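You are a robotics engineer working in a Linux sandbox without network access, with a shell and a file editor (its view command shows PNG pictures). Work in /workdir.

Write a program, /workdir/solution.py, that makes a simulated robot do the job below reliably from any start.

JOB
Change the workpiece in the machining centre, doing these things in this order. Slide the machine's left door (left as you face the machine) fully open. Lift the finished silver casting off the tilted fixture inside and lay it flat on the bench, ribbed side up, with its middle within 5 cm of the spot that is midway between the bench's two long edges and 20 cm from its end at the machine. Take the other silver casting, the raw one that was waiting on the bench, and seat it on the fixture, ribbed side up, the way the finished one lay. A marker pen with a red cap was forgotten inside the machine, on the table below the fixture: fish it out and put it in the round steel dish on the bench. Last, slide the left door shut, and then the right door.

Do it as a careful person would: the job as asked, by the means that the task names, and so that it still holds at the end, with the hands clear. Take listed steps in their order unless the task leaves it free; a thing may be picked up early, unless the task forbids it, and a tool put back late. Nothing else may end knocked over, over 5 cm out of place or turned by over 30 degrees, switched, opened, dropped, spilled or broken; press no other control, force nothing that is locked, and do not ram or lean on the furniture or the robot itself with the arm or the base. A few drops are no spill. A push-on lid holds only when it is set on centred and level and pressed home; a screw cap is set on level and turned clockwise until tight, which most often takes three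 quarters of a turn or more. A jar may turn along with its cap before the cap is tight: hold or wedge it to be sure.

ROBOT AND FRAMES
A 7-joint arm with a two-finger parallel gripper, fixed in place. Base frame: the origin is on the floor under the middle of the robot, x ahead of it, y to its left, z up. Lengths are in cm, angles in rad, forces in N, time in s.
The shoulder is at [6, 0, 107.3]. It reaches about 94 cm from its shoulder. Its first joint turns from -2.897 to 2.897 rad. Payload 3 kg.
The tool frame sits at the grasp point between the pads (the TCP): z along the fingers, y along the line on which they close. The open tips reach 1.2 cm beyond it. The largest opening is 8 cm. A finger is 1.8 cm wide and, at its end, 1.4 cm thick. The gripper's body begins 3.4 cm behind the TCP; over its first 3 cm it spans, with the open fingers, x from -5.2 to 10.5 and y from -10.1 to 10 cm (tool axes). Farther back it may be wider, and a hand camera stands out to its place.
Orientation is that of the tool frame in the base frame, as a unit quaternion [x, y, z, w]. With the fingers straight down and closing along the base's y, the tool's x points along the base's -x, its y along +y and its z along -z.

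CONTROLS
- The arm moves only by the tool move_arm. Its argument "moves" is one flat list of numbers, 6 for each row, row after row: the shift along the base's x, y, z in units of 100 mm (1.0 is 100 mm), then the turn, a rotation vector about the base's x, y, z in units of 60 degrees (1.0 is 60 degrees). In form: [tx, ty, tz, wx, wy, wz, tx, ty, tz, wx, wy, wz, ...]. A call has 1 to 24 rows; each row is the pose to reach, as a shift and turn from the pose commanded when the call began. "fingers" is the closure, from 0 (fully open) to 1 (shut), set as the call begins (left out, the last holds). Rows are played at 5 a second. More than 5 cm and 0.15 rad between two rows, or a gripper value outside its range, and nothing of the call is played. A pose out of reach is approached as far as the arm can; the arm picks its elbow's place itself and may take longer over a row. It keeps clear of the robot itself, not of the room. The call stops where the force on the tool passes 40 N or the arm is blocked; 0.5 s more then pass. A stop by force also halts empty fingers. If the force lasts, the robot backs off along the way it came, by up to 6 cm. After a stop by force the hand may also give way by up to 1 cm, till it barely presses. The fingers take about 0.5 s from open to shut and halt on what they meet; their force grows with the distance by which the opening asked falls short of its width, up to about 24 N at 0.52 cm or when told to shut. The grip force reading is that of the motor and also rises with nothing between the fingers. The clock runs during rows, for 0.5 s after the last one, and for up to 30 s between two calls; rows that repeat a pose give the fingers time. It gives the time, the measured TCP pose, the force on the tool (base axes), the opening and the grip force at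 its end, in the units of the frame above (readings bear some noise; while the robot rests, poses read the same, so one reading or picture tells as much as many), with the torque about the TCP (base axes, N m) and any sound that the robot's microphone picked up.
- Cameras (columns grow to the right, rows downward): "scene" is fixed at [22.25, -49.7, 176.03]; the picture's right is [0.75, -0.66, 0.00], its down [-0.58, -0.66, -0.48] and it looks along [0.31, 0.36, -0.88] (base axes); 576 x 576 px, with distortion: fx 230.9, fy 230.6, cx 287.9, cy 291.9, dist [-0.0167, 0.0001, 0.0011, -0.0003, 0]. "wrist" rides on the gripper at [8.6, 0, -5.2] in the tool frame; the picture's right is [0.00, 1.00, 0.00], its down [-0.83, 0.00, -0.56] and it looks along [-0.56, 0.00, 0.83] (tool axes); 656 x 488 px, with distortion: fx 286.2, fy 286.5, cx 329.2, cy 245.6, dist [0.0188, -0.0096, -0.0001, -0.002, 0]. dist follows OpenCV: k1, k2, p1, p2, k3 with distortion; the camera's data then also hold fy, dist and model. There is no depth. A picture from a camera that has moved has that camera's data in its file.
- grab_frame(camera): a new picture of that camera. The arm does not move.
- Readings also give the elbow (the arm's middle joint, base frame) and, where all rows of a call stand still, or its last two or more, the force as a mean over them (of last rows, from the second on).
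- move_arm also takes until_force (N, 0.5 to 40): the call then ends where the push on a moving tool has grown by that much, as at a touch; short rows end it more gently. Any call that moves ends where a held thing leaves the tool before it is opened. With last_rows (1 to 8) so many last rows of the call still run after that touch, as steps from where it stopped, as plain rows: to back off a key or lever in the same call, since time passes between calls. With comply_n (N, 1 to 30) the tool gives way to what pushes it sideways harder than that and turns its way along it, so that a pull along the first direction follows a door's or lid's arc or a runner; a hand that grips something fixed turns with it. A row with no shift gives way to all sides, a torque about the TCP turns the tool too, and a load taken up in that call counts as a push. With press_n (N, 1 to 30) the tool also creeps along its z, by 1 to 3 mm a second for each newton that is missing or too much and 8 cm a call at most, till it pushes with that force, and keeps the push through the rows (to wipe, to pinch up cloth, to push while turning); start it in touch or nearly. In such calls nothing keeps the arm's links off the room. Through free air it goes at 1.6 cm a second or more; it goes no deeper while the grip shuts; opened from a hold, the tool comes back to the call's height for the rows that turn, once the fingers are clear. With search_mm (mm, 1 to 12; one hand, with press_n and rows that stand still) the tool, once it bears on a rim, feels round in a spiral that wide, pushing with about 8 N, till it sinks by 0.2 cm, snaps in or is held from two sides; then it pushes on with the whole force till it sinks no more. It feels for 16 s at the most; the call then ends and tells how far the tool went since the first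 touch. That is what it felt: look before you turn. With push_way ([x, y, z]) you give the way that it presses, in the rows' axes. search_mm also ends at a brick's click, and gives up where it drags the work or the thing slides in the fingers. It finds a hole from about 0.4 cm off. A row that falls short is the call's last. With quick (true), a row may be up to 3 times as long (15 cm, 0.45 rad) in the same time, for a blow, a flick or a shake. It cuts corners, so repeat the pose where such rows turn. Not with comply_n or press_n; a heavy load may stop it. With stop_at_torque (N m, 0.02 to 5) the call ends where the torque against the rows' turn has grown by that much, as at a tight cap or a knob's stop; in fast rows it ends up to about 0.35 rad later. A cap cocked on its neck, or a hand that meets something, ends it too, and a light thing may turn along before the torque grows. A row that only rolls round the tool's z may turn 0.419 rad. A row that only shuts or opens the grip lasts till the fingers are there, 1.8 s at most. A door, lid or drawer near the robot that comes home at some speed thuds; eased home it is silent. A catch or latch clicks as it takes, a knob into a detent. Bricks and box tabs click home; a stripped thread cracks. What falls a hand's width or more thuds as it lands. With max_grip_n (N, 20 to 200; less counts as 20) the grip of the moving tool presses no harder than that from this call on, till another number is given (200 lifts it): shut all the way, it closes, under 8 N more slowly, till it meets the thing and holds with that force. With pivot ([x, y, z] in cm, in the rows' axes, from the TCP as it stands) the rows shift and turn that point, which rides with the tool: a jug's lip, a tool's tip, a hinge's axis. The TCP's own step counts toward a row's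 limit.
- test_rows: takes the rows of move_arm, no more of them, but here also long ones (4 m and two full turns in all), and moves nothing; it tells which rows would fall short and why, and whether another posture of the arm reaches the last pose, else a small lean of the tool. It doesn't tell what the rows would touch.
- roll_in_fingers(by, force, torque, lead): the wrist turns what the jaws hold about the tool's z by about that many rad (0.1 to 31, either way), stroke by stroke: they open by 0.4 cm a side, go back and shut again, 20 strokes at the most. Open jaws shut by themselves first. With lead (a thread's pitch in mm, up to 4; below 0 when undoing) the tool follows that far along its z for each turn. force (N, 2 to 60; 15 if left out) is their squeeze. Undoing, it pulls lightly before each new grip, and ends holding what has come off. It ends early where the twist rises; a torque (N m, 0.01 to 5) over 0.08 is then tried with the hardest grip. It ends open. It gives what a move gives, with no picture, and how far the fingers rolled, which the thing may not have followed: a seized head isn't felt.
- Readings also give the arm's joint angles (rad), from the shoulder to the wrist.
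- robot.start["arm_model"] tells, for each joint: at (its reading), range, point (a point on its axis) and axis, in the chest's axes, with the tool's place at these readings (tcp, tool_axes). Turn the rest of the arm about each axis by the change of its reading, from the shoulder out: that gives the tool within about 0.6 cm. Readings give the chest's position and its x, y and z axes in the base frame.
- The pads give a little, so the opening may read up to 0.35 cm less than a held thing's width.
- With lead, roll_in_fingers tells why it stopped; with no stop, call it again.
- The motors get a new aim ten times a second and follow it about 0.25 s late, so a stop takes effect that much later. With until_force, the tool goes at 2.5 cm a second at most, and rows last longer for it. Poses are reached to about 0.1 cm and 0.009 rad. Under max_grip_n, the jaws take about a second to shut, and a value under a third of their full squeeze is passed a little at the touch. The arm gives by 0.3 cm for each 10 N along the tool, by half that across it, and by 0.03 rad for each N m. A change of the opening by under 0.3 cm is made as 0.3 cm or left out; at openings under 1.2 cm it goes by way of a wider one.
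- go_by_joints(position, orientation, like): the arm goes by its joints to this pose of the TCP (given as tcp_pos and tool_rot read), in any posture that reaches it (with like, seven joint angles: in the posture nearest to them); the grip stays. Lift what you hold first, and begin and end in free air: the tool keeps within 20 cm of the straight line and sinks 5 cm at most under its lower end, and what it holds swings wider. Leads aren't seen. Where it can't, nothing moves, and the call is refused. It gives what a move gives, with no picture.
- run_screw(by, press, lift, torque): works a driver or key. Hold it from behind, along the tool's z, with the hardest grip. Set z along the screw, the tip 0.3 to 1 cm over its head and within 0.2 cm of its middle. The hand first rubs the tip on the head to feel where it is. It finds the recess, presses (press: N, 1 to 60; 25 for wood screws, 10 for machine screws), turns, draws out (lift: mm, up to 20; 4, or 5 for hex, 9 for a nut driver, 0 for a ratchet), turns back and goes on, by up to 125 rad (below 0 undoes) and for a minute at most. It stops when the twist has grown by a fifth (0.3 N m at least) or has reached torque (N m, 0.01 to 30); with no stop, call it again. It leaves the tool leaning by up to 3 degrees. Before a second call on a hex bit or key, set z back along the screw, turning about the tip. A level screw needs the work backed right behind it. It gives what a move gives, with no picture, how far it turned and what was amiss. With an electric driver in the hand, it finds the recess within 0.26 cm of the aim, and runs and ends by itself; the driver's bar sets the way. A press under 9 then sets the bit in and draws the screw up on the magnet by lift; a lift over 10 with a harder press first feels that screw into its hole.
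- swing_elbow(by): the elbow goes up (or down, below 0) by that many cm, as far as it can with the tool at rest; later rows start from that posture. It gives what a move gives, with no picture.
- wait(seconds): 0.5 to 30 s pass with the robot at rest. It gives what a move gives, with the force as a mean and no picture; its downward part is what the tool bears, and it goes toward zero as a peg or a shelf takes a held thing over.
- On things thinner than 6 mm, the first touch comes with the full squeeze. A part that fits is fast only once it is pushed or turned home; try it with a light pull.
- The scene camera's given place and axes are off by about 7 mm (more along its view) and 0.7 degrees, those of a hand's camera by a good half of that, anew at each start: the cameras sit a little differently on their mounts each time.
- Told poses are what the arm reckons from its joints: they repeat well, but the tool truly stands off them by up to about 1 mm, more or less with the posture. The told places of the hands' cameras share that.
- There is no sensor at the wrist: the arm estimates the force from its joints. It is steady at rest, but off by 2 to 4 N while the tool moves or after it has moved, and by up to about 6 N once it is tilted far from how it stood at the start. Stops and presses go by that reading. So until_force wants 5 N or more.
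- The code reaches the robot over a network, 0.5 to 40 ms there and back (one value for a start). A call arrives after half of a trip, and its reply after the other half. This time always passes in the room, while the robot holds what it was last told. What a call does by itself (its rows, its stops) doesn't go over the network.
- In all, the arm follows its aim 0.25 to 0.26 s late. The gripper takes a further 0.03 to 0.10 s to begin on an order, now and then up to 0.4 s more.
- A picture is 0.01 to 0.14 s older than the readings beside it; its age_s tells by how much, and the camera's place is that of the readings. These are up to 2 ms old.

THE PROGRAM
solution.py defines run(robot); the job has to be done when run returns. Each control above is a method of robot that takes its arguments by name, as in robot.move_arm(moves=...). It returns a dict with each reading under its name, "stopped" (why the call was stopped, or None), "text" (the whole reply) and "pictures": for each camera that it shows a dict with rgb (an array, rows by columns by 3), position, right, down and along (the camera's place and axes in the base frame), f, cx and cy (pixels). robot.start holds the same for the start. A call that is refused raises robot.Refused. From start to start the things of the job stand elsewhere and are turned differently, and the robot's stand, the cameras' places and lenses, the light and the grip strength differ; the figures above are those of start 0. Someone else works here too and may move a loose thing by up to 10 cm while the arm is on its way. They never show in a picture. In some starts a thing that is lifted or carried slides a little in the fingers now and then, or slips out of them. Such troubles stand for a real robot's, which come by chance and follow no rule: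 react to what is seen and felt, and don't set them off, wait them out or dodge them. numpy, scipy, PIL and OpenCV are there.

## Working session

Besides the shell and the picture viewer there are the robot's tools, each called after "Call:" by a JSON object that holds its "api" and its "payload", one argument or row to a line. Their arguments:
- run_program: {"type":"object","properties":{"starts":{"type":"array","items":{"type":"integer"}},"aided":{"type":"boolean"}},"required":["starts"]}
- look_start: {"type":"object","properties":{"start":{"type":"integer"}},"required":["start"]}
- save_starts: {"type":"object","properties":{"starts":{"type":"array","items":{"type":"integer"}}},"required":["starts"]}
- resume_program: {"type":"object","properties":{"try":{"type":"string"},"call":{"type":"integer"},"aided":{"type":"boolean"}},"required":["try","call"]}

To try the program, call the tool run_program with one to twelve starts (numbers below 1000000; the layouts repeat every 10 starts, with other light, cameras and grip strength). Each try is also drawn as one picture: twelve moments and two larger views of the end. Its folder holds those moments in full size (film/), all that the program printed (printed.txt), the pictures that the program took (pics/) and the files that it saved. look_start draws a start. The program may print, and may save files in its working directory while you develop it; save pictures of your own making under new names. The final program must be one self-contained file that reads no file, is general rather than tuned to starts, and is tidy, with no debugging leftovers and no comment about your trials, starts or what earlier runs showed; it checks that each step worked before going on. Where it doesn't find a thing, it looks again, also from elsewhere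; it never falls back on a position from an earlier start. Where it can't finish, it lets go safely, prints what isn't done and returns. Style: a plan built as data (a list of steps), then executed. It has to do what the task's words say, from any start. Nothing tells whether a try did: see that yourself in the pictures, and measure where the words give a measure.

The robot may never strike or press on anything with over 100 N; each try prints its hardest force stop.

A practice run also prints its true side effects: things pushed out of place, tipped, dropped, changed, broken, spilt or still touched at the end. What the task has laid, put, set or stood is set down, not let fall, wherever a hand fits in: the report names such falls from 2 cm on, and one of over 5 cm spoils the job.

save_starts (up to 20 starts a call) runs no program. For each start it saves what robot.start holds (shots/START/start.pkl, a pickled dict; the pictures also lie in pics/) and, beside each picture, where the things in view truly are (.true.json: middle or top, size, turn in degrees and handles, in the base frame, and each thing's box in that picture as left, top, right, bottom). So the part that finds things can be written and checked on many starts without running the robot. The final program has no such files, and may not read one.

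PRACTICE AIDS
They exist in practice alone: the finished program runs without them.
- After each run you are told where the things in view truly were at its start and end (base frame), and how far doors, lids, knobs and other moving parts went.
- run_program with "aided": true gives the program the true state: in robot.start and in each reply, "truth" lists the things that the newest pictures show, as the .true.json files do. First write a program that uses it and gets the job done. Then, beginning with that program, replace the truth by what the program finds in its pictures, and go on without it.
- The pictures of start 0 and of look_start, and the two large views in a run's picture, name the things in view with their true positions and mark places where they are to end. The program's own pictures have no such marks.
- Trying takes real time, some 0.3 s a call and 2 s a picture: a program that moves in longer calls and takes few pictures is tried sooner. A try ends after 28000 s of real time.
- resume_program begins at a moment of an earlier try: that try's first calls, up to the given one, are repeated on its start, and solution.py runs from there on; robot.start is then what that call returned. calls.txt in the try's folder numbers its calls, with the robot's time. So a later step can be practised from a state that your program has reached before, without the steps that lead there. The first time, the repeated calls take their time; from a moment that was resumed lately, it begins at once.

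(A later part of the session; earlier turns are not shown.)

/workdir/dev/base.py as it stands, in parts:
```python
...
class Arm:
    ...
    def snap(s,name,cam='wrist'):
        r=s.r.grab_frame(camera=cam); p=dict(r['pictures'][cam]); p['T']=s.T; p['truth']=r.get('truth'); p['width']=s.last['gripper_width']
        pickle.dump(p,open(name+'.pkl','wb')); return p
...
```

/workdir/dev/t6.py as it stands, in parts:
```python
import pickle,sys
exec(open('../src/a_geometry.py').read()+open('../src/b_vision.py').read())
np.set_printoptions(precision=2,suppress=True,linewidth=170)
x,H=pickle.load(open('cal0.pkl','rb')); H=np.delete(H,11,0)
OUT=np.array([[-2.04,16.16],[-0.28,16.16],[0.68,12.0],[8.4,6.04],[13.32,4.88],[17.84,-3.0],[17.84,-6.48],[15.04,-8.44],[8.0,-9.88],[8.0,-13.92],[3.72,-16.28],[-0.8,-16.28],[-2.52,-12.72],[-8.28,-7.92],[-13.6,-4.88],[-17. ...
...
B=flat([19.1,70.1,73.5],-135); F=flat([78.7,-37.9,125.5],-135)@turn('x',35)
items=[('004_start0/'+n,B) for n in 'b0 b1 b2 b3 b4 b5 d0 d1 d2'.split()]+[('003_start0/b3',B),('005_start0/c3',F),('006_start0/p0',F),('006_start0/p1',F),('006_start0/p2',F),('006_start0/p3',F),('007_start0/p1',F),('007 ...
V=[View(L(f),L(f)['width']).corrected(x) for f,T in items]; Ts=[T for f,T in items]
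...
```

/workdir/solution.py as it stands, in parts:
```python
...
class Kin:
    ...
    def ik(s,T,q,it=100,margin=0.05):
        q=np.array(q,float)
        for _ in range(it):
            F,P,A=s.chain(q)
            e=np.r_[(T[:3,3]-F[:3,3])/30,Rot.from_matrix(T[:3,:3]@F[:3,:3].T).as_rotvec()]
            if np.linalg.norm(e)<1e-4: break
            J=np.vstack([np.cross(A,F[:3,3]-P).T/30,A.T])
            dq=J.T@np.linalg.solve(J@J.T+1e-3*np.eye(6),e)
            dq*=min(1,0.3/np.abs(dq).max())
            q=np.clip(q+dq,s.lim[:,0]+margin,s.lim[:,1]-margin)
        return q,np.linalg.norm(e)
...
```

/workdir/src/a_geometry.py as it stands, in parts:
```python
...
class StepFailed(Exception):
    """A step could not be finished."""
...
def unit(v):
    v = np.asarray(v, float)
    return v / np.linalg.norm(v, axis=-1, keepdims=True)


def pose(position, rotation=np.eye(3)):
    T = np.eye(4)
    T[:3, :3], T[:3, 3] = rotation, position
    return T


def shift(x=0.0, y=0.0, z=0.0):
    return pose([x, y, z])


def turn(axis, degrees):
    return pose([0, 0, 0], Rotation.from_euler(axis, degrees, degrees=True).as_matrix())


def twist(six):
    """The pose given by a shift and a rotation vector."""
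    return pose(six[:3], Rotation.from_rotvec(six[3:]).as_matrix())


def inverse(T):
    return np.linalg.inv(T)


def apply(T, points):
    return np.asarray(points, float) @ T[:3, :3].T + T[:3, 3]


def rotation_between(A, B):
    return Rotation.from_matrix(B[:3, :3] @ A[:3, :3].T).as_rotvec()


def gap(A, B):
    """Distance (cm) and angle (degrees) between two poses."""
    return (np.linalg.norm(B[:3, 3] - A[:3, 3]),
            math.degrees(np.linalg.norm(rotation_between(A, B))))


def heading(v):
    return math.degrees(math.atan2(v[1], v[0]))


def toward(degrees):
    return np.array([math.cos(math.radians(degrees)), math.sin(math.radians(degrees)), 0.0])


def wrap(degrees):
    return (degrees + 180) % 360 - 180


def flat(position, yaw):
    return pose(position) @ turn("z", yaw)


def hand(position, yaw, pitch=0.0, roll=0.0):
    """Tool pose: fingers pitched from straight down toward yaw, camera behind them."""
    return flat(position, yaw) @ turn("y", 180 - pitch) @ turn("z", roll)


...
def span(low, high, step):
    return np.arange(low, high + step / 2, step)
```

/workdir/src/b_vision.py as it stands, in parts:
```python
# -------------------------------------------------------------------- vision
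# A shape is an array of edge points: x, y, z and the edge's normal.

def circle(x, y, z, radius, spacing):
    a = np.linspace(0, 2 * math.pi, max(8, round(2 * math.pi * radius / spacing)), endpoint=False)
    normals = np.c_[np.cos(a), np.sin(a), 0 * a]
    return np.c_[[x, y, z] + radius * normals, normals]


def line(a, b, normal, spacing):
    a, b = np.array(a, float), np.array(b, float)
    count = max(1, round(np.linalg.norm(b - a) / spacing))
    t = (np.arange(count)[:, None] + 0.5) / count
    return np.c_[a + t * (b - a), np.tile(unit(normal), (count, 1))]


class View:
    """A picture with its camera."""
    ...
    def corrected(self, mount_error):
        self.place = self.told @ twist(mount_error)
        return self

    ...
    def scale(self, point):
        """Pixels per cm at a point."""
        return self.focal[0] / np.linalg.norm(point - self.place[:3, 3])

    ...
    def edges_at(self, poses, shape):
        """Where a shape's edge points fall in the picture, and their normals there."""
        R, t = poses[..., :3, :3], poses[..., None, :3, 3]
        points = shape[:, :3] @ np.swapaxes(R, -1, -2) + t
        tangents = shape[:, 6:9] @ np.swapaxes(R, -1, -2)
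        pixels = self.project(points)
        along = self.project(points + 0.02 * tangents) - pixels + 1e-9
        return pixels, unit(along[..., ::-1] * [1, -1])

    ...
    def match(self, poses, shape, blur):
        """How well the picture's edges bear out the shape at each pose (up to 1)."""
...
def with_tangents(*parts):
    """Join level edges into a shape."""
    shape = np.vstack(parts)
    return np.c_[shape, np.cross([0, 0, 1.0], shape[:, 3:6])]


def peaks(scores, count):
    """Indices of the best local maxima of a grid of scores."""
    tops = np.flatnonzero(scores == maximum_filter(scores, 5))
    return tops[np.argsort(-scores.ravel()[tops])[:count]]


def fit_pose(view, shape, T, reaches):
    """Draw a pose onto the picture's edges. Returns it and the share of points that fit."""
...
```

View /workdir/v/a.png

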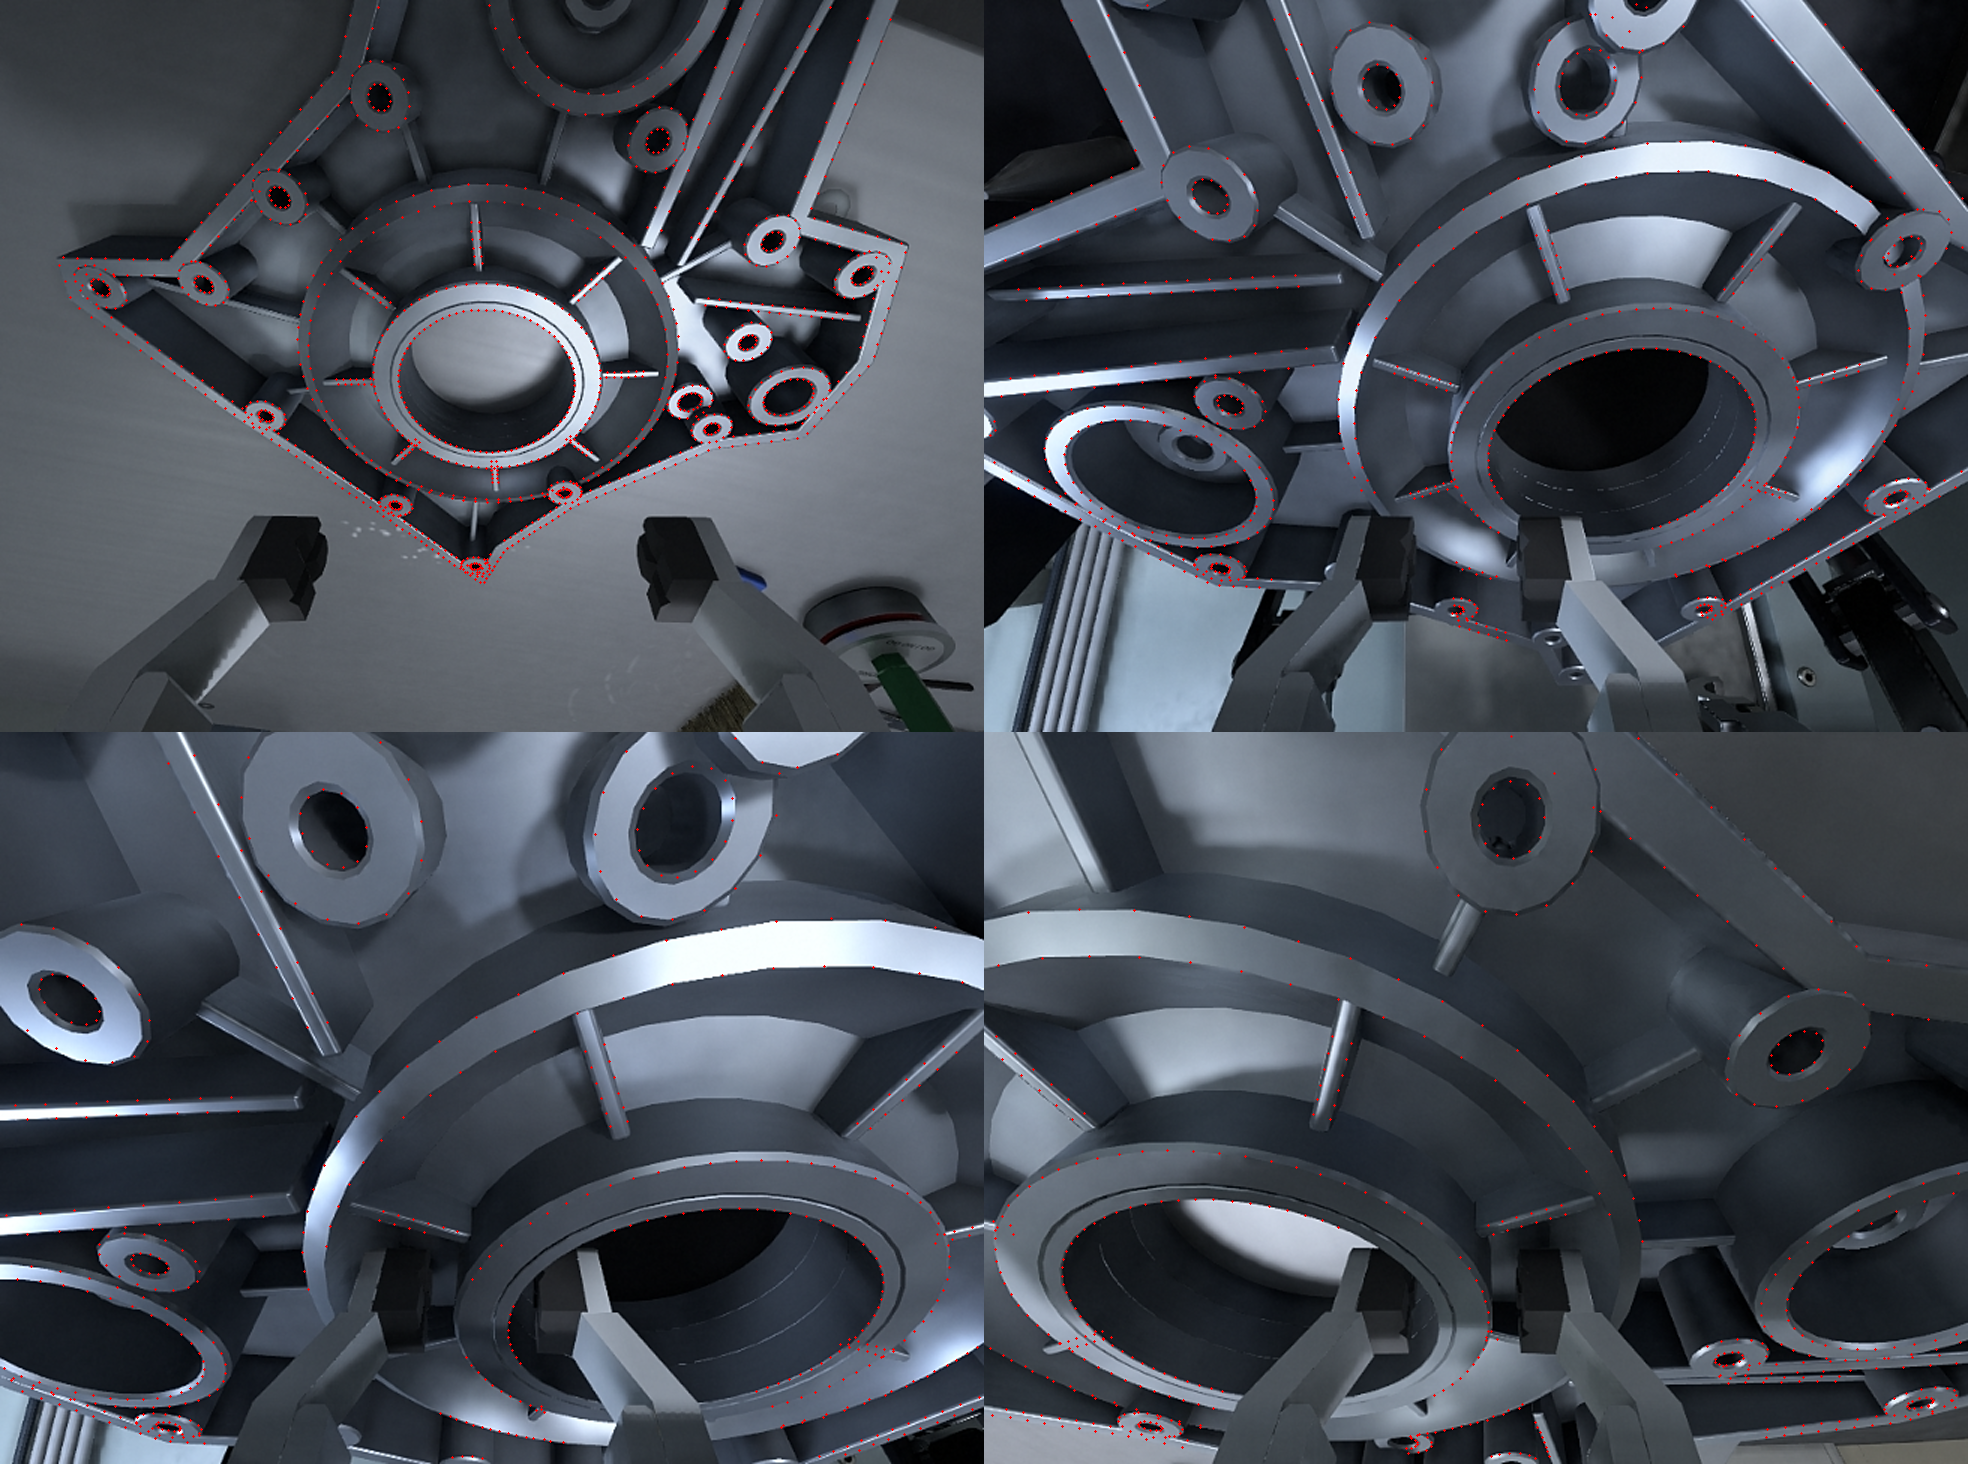

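```bash
cd /workdir/src && cat > c_casting.py <<'EOF'

# --------------------------------------------------------------- the casting
# Its frame lies at the middle of its bounding box, with z out of the ribbed side.

HALF_THICKNESS = 1.5
BORE = (-1.91, -0.98)
OUTLINE = np.array([
    (-2.36, 16.16), (-0.34, 16.16), (0.66, 12.03), (8.39, 6.01), (13.44, 4.88), (17.89, -2.76),
    (17.87, -6.44), (14.95, -8.42), (8.07, -9.96), (8.07, -13.93), (3.6, -16.25), (-0.86, -16.25),
    (-2.65, -12.58), (-8.69, -7.59), (-13.75, -4.96), (-17.86, -4.55)])
BOLT_HOLES = [
    (-1.23, 14.82), (-0.02, 10.83), (4.09, 7.83), (7.9, 4.75), (12.59, 3.73), (16.6, -4.35),
    (14.9, -7.04), (7.0, -9.27), (6.7, -13.17), (3.11, -10.79), (-1.52, -11.81), (-7.74, -6.71),
    (-15.87, -3.61), (-11.36, 2.0), (-6.43, 8.81), (8.91, -3.96)]
BORE_RINGS = [(3.9, 1.45), (5.01, 1.48), (7.89, 1.08), (8.41, 0.88)]  # radius, z
CUPS = [  # x, y, z, radii
    (12.31, -0.96, 1.26, (2.78, 3.3)), (1.08, -14.02, 1.31, (1.02, 1.64)),
    (-0.71, -10.48, 0.65, (0.53, 1.02))]
RIBS = [  # from, to, z, half width
    ((6.0, -5.16), (15.5, -4.97), 1.03, 0.27), ((6.0, -7.02), (13.5, -7.31), 0.42, 0.15),
    ((4.15, -8.31), (5.03, -14.31), 0.84, 0.15),
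    *[(BORE + 5.3 * toward(a)[:2], BORE + 7.2 * toward(a)[:2], 0.62, 0.15)
      for a in 17.25 + 45 * np.arange(8)]]


def wall_edges(a, b, z, offsets, spacing):
    a, b = np.append(a, z), np.append(b, z)
    normal = np.cross([0, 0, 1.0], unit(b - a))
    return [line(a + d * normal, b + d * normal, normal, spacing) for d in offsets]


def casting_shape(spacing):
    parts = [circle(*BORE, z, r, spacing) for r, z in BORE_RINGS]
    parts += [circle(x, y, 1.24, r, spacing * 0.6) for x, y in BOLT_HOLES for r in (0.34, 0.91)]
    parts += [circle(x, y, z, r, spacing) for x, y, z, radii in CUPS for r in radii]
    for a, b in zip(OUTLINE, np.roll(OUTLINE, -1, axis=0)):
        parts += wall_edges(a, b, 1.21, (0, -0.65), spacing)
    for a, b, z, half in RIBS:
        parts += wall_edges(a, b, z, (-half, half), spacing)
    return with_tangents(*parts)


CASTING = casting_shape(0.45)
CASTING_SPARSE = CASTING[::4]
BORE_ONLY = with_tangents(*[circle(0, 0, z, r, 1.5) for r, z in BORE_RINGS])
FROM_BORE = shift(-BORE[0], -BORE[1])


def settle_casting(view, T):
    """Fit the casting from a pose that is within a few millimetres."""
    pixels = view.scale(T[:3, 3])
    return fit_pose(view, CASTING, T, [max(2.0, k * pixels) for k in (0.35, 0.25, 0.15, 0.12)])


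def best_casting(view, poses, blur, tries=4):
    """Fit the casting from the few poses that the picture bears out best."""
    order = np.argsort(-view.match(poses, CASTING_SPARSE, blur))
    return max((settle_casting(view, poses[i]) for i in order[:tries]), key=lambda fit: fit[1])


def shifts(xs, ys, zs=(0.0,)):
    poses = np.tile(np.eye(4), (len(xs) * len(ys) * len(zs), 1, 1))
    poses[:, :3, 3] = list(itertools.product(xs, ys, zs))
    return poses


def turns(axis, angles):
    return np.array([turn(axis, a) for a in angles])


def combine(*sets):
    """All products of one pose from each set."""
    poses = np.eye(4)[None]
    for more in sets:
        poses = (poses[:, None] @ np.reshape(more, (1, -1, 4, 4))).reshape(-1, 4, 4)
    return poses


def search_casting(view, xs, ys, z, tilt, yaws):
    """The casting anywhere in an area: first its bore, then its turn. Returns pose and score."""
    places = shifts(xs, ys, [z])
    lean = turn("x", tilt)
    slopes = np.arange(yaws[0] + 10, yaws[-1], 20) if tilt else [0]
    scores = np.max([view.match(places @ turn("z", a) @ lean, BORE_ONLY, 1.5) for a in slopes], 0)
    bores = places[peaks(scores.reshape(len(xs), len(ys)), 8)]
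    poses = combine(bores, turns("z", yaws), lean @ FROM_BORE)
    found = []
    for T in poses[np.argsort(-view.match(poses, CASTING_SPARSE, 1.5))[:5]]:
        near = span(-0.6, 0.6, 0.3)
        close = combine(pose(T[:3, 3]), shifts(near, near), turns("z", span(-2, 2, 1)),
                        pose([0, 0, 0], T[:3, :3]))
        scores = view.match(close, CASTING, 0.7)
        found.append((close[scores.argmax()], scores.max()))
    return max(found, key=lambda fit: fit[1])


def casting_near(view, T, reach):
    """The casting within about reach cm of a pose."""
    near = span(-reach, reach, reach / 5)
    poses = combine(T, shifts(near, near, near[1::2]), turns("z", span(-1.5, 1.5, 1.5)))
    return best_casting(view, poses, max(1.0, round(reach / 8 * view.scale(T[:3, 3]))), tries=2)


def casting_in_fingers(view, tool, held):
    """The casting in the grip, where it may have swung, sunk or slid along its ring."""
    along_ring = combine(inverse(FROM_BORE), turns("z", span(-21, 21, 1.5)), FROM_BORE)
    poses = combine(tool, turns("y", span(-24, 24, 1.5)), shifts([0], [0], span(-0.6, 1.2, 0.2)),
                    held, along_ring)
    return max(settle_casting(view, tool @ held), best_casting(view, poses, 4.0),
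               key=lambda fit: fit[1])

EOF
cd ../dev; cat > lib.py <<'EOF'
import pickle,sys,glob,json,time
for f in sorted(glob.glob('/workdir/src/[a-z]_*.py')): exec(compile(open(f).read(),f,'exec'))
np.set_printoptions(precision=2,suppress=True,linewidth=170)
L=lambda f:pickle.load(open('/workdir/runs/'+f+'.pkl','rb'))
def six(D): return np.r_[D[:3,3],np.degrees(rotation_between(np.eye(4),D))]
EOF
cat > t7.py <<'EOF'
from lib import *
x,H=pickle.load(open('cal0.pkl','rb'))
B=flat([19.1,70.1,73.5],-135); F=flat([78.7,-37.9,125.5],-135)@turn('x',35)
for run,names,T0 in [('006_start0','p3 p4 p5 p6 p7 p8 p9 p10',F),('007_start0','p3 p4 p6 p7 p9 p10',F),('007_start0','q2 q3 q4 q5 q6 q7 q8',B)]:
    held=None
    for n in names.split():
        p=L(run+'/'+n); v=View(p,p['width']).corrected(x); t=time.time()
        if held is None: held=h0=inverse(p['T'])@T0
        T,q=casting_in_fingers(v,p['T'],held); held=inverse(p['T'])@T
        print(run,n,round(q,2),six(held@inverse(h0)),round(time.time()-t,1), six(inverse(F)@T) if n in('q7','q8') else '')
for s in range(20):
    d=pickle.load(open(f'../shots/{s}/start.pkl','rb')); v=View(d['pictures']['scene']); t=time.time()
    tr=[t for t in json.load(open(f'../shots/{s}/pics/000_scene.true.json'))['things'] if t['name']=='timing cover casting'][0]['centre']
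    T,q=search_casting(v,span(50,105,0.8),span(-70,10,0.8),125.5,35,span(-175,-95,2))
    print(s,round(q,2),T[:3,3]-tr,round(heading(T[:3,0]),1),round(time.time()-t,1))
EOF
python3 t7.py
```

```text
006_start0 p3 0.75 [ 0.05  0.08 -0.05 -0.04 -0.03  0.12] 0.6 
006_start0 p4 0.75 [ 0.04  0.04 -0.03  0.26 -0.   -0.46] 0.6 
006_start0 p5 0.76 [ 0.08  0.04  0.15  0.3  -1.18 -1.41] 0.6 
006_start0 p6 0.74 [ 0.09  0.02  0.13  0.38 -0.87 -1.45] 0.6 
006_start0 p7 0.73 [ 0.08  0.02  0.12  0.59  0.31 -2.27] 0.6 
006_start0 p8 0.72 [ 0.05  0.02  0.17  0.48 -0.11 -1.23] 0.6 
006_start0 p9 0.72 [ 0.04  0.04  0.19  0.5  -0.84 -1.28] 0.6 
006_start0 p10 0.72 [ 0.01  0.04  0.19  0.27 -0.08 -1.47] 0.6 
007_start0 p3 0.83 [ 0.03 -0.06 -0.03 -0.15 -0.12 -0.09] 0.6 
007_start0 p4 0.82 [ 0.05  0.11 -0.04 -0.55 -0.19  0.35] 0.6 
007_start0 p6 0.41 [ 0.05  0.03 -0.02 -1.83  2.96 -1.56] 0.6 
007_start0 p7 0.47 [ 0.1   0.07 -0.01 -2.67  2.27 -2.16] 0.6 
007_start0 p9 0.78 [-0.04  0.06  0.44 -3.72 12.68 -1.57] 0.6 
007_start0 p10 0.78 [-0.02  0.08  0.48 -3.58 12.45 -1.67] 0.6 
007_start0 q2 0.75 [ 0.04 -0.04 -0.04 -0.22 -0.1  -0.02] 0.6 
007_start0 q3 0.74 [ 0.03 -0.04 -0.03 -0.17 -0.29 -0.78] 0.6 
007_start0 q4 0.74 [ 0.05 -0.02 -0.06 -0.43 -0.11 -0.95] 0.6 
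007_start0 q5 0.76 [ 0.07 -0.01  0.   -0.31  1.14 -1.87] 0.6 
007_start0 q6 0.76 [ 0.05  0.01  0.01 -0.44 -0.4  -2.89] 0.6 
007_start0 q7 0.75 [ 0.05 -0.03  0.07 -0.33 -0.41 -0.9 ] 0.6 [-0.07  0.04  0.04 -0.2  -0.12  0.26]
007_start0 q8 0.75 [ 0.1  -0.02 -0.05 -0.21 -0.19 -0.29] 0.6 [-0.02 -0.    0.07 -0.16 -0.09  0.1 ]
0 0.5 [-1.42  0.66  0.56] -134.0 0.5
1 0.46 [-1.25  0.11  0.56] -135.0 0.5
2 0.43 [-0.12 -1.14  0.56] -135.0 0.5
3 0.39 [-0.62 -1.34  0.56] -134.0 0.4
4 0.39 [-1.35 -0.89  0.56] -135.0 0.5
5 0.47 [-0.42 -0.34  0.56] -135.0 0.5
6 0.44 [0.05 1.81 0.56] -135.0 0.5
7 0.49 [0.68 0.86 0.56] -135.0 0.4
8 0.48 [0.92 0.08 0.56] -135.0 0.4
9 0.4 [-0.92  1.36  0.56] -135.0 0.5
10 0.49 [-0.92  0.06  0.56] -135.0 0.5
11 0.45 [ 0.68 -0.44  0.56] -135.0 0.5
12 0.41 [-0.38 -0.82  0.56] -135.0 0.5
13 0.47 [-0.48  0.48  0.56] -136.0 0.4
14 0.55 [ 0.85 -0.29  0.56] -135.0 0.5
15 0.35 [-4.02 -0.84  0.56] -135.0 0.5
16 0.48 [0.25 1.01 0.56] -135.0 0.5
17 0.5 [0.55 0.11 0.56] -135.0 0.5
18 0.44 [-1.75 -0.09  0.56] -135.0 0.5
19 0.49 [-1.42 -0.04  0.56] -135.0 0.5
```

```bash
cd /workdir/src && python3 - <<'EOF'
import re
b=open('b_vision.py').read()
b=b.replace("# A shape is an array of edge points: x, y, z and the edge's normal.","# A shape is an array of points on a thing's edges: x, y, z and the edge's direction.")
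b=b.replace('''    normals = np.c_[np.cos(a), np.sin(a), 0 * a]
    return np.c_[[x, y, z] + radius * normals, normals]''','''    cos, sin = np.cos(a), np.sin(a)
    return np.c_[x + radius * cos, y + radius * sin, z + 0 * a, -sin, cos, 0 * a]''')
b=b.replace("def line(a, b, normal, spacing):","def line(a, b, spacing):").replace("np.tile(unit(normal), (count, 1))","np.tile(unit(b - a), (count, 1))")
b=b.replace("shape[:, 6:9]","shape[:, 3:]")
b=re.sub(r'def with_tangents.*?\n\n\n','',b,flags=re.S)
open('b_vision.py','w').write(b)
c=open('c_casting.py').read()
c=c.replace("line(a + d * normal, b + d * normal, normal, spacing)","line(a + d * normal, b + d * normal, spacing)").replace("with_tangents(*parts)","np.vstack(parts)").replace("with_tangents(*[","np.vstack([")
c=c.replace("places = shifts(xs, ys, [z])\n    lean = turn(\"x\", tilt)","lean = turn(\"x\", tilt)\n    places = shifts(xs, ys, [z + apply(lean, [*BORE, 0])[2]])")
# move the pose-set helpers to the geometry part
m=re.search(r'def shifts.*?(?=def search_casting)',c,flags=re.S); c=c.replace(m.group(0),'')
open('c_casting.py','w').write(c)
open('a_geometry.py','a').write('\n'+m.group(0).rstrip()+'\n\n')
EOF
cat > f_arm.py <<'EOF'

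# ------------------------------------------------------------------- the arm

SHOULDER = np.array([6.0, 0.0, 107.3])
OPENING = 8.0
CAMERA = pose([8.6, 0, -5.2]) @ turn("y", -34.2) @ turn("z", 90)  # in the tool frame
ROWS_PER_CALL = 24


def bearing(position):
    """The heading of a place as seen from the shoulder."""
    return heading(np.asarray(position) - SHOULDER)


def radius(position):
    return np.linalg.norm((np.asarray(position) - SHOULDER)[:2])


def lean_and_yaw(T):
    """A tool pose's lean from straight down, and its yaw on the turn that the wrist can make."""
    axis = np.cross([0, 0, -1.0], T[:3, 2]) + 1e-12
    lean = unit(axis) * math.acos(np.clip(-T[2, 2], -1, 1))
    yaw = heading(Rotation.from_rotvec(-lean).apply(-T[:3, 0]))
    return lean, bearing(T[:3, 3]) + 43 - wrap(bearing(T[:3, 3]) - yaw + 43)


def wrist_turn(T):
    """About what the last joint reads at a pose, in degrees."""
    return bearing(T[:3, 3]) - lean_and_yaw(T)[1]


def stretch(T):
    """Distance from the shoulder to the wrist; the arm is straight at 71.9 cm."""
    joint = apply(T, [0, 0, -20.7]) - SHOULDER
    along = joint @ T[:3, 2]
    return math.hypot(along, math.sqrt(joint @ joint - along ** 2) - 8.8)


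def reachable(T):
    return stretch(T) < 71.1 and -192 < wrist_turn(T) < 100


def viewpoint(eye, target, roll=0.0):
    """The tool pose that shows a target, above the fingers, to a camera at eye."""
    ray = unit(np.asarray(target, float) - eye)
    T = hand([0, 0, 0], heading(ray), math.degrees(math.acos(-ray[2])) - 24)
    T = twist(np.r_[0, 0, 0, ray * math.radians(roll)]) @ T
    return pose(eye - apply(T, CAMERA[:3, 3])) @ T


def waypoints(A, B, step):
    """Poses from A to B, each at most step cm, and a like turn, from the last."""
    (lean_a, yaw_a), (lean_b, yaw_b) = lean_and_yaw(A), lean_and_yaw(B)
    angle = math.hypot(np.linalg.norm(lean_b - lean_a), math.radians(yaw_b - yaw_a))
    count = max(1, math.ceil(max(gap(A, B)[0] / step, angle / min(0.125, 0.04 * step))))
    return [twist(np.r_[A[:3, 3] + t * (B[:3, 3] - A[:3, 3]), lean_a + t * (lean_b - lean_a)])
            @ hand([0, 0, 0], yaw_a + t * (yaw_b - yaw_a)) for t in np.arange(1, count + 1) / count]


class Arm:
    """The robot's controls, in poses."""

    def __init__(self, robot):
        self.robot = robot
        self.reading = robot.start
        self.mount_error = np.zeros(6)

    @property
    def tool(self):
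        return pose(self.reading["tcp_pos"], Rotation.from_quat(self.reading["tool_rot"]).as_matrix())

    @property
    def jaws(self):
        return self.reading["gripper_width"]

    @property
    def force(self):
        return np.array(self.reading["force"])

    def glide(self, *targets, step=4.0, **options):
        """Move through the targets. Returns why the robot stopped early, if it did."""
        path = [self.tool, *targets]
        rows = [T for A, B in zip(path, path[1:]) for T in waypoints(A, B, step)]
        while rows:
            start, moves = self.tool, []
            if gap(start, rows[0])[0] > 4.8 or gap(start, rows[0])[1] > 8.3:
                return "the arm fell behind its path"
            for T in rows[:ROWS_PER_CALL]:
                moves += [*(T[:3, 3] - start[:3, 3]) / 10, *rotation_between(start, T) * 3 / math.pi]
            self.reading = self.robot.move_arm(moves=[float(v) for v in moves], **options)
            if self.reading["stopped"]:
                return self.reading["stopped"]
            rows = rows[ROWS_PER_CALL:]
        return None

    def move(self, *targets, step=4.0):
        """Move through free air and check that the hand got there."""
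        stopped = self.glide(*targets, step=step)
        distance, angle = gap(self.tool, targets[-1])
        if stopped or distance > 1.5 or angle > 5:
            raise StepFailed(stopped or "the arm fell short of a pose")

    def feel(self, target, force, step=0.4):
        """Move slowly, up to a touch. Tells whether there was one."""
        return bool(self.glide(target, step=step, until_force=force))

    def set_jaws(self, width):
        self.reading = self.robot.move_arm(moves=[0.0] * 18, fingers=float(1 - width / OPENING))
        return self.jaws

    def rest(self):
        self.reading = self.robot.wait(seconds=0.5)

    def look(self):
        """A picture from the hand's camera, with the arm at rest."""
        self.rest()
        picture = self.robot.grab_frame(camera="wrist")["pictures"]["wrist"]
        return View(picture, self.jaws).corrected(self.mount_error)

    def look_from(self, T):
        self.move(T)
        return self.look()

    def overview(self):
        return View(self.robot.grab_frame(camera="scene")["pictures"]["scene"])

    def raise_elbow(self):
        self.reading = self.robot.swing_elbow(by=30)

EOF
cd ../dev; cat > hooks.py <<'EOF'

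# ======== development hooks (not part of the final program)
import pickle as _pk, time as _tm
np.set_printoptions(precision=2,suppress=True,linewidth=200)
TRUTH={}
def six(D): return np.r_[D[:3,3],np.degrees(rotation_between(np.eye(4),D))]
class Spy:
    def __init__(s,r): s.r=r; s.start=r.start; s.Refused=r.Refused; s.n=0; s.last=r.start; s.note(r.start)
    def note(s,r):
        for t in r.get('truth') or []:
            o=TRUTH.get(t['name'])
            if o and 'centre' in t and t['name'] in ('raw timing cover','marker pen','chip dish','timing cover casting') and (np.linalg.norm(np.subtract(o['centre'],t['centre']))>0.15): print('      truth:',t['name'],t['centre'],t.get('yaw'),t.get('tilt'))
            TRUTH[t['name']]=t
    def __getattr__(s,name):
        f=getattr(s.r,name)
        def g(**k):
            r=f(**k); s.n+=1; s.note(r)
            if name=='grab_frame':
                p=dict(r['pictures'][k['camera']]); p['truth']=dict(TRUTH); p['width']=s.last['gripper_width']
                p['T']=pose(s.last['tcp_pos'],Rotation.from_quat(s.last['tool_rot']).as_matrix()); p['mount']=getattr(s,'arm',None) and s.arm.mount_error
                p['machine']=getattr(getattr(s,'job',None),'machine',None)
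                _pk.dump(p,open('%s%03d.pkl'%(k['camera'][0],s.n),'wb')); print('  #%d picture'%s.n)
            elif 'tcp_pos' in r:
                s.last=r
                if name!='wait' or 1: print('  #%d %s t=%.1f'%(s.n,name[:5],r['time']),r['tcp_pos'],'F',r['force'],'w',r['gripper_width'],'q',np.array(r['joint angles']),(r['stopped'] or '')[:70],' '.join(l for l in r['text'].split('\n') if 'sound' in l or 'heard' in l))
            return r
        return g
EOF
cat > mk.sh <<'EOF'
#!/bin/bash
cat /workdir/src/[a-z]_*.py "$@" > /workdir/solution.py
EOF
cat > e6.py <<'EOF'
def run(robot):
    robot=Spy(robot); a=Arm(robot); c=TRUTH['timing cover casting']['centre']
    m=flat([c[0],c[1],0],-45); P=lambda *p: apply(m,np.array(p,float)-[82.45,28.85,0])
    seat=P(82.45,28.85,125.5)
    a.move(hand([*(SHOULDER+20*toward(bearing(a.tool[:3,3])))[:2],148],bearing(a.tool[:3,3])))
    a.move(hand([*(SHOULDER+20*toward(-50))[:2],148],-45,10))
    for eye,roll in [((25,0,150),0),((38,-4,150),35),((38,0,150),-35)]: a.look_from(viewpoint(P(*eye),seat,roll))
    a.move(viewpoint(P(18,0,150),seat))
    a.look_from(viewpoint(P(14,-24,150),P(35,-30,128)))
    a.look_from(viewpoint(P(14,-10,152),P(35,-36,132)))
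    a.move(viewpoint(P(14,0,150),P(35,0,128)))
    a.look_from(viewpoint(P(14,26,148),P(35,26,128)))
    a.look_from(viewpoint(P(14,45,148),P(35,45,128)))
    a.look_from(viewpoint(P(0,52,128),P(-2,85,72)))
    a.raise_elbow()
    a.look_from(viewpoint(P(-18,56,112),P(-12,85,72)))
    a.look_from(viewpoint(P(-22,45,115),P(-34,68,72)))
    a.look_from(viewpoint(P(2,42,105),P(9,58,72)))
    a.overview()
EOF
./mk.sh hooks.py e6.py
```

```text
(no output)
```

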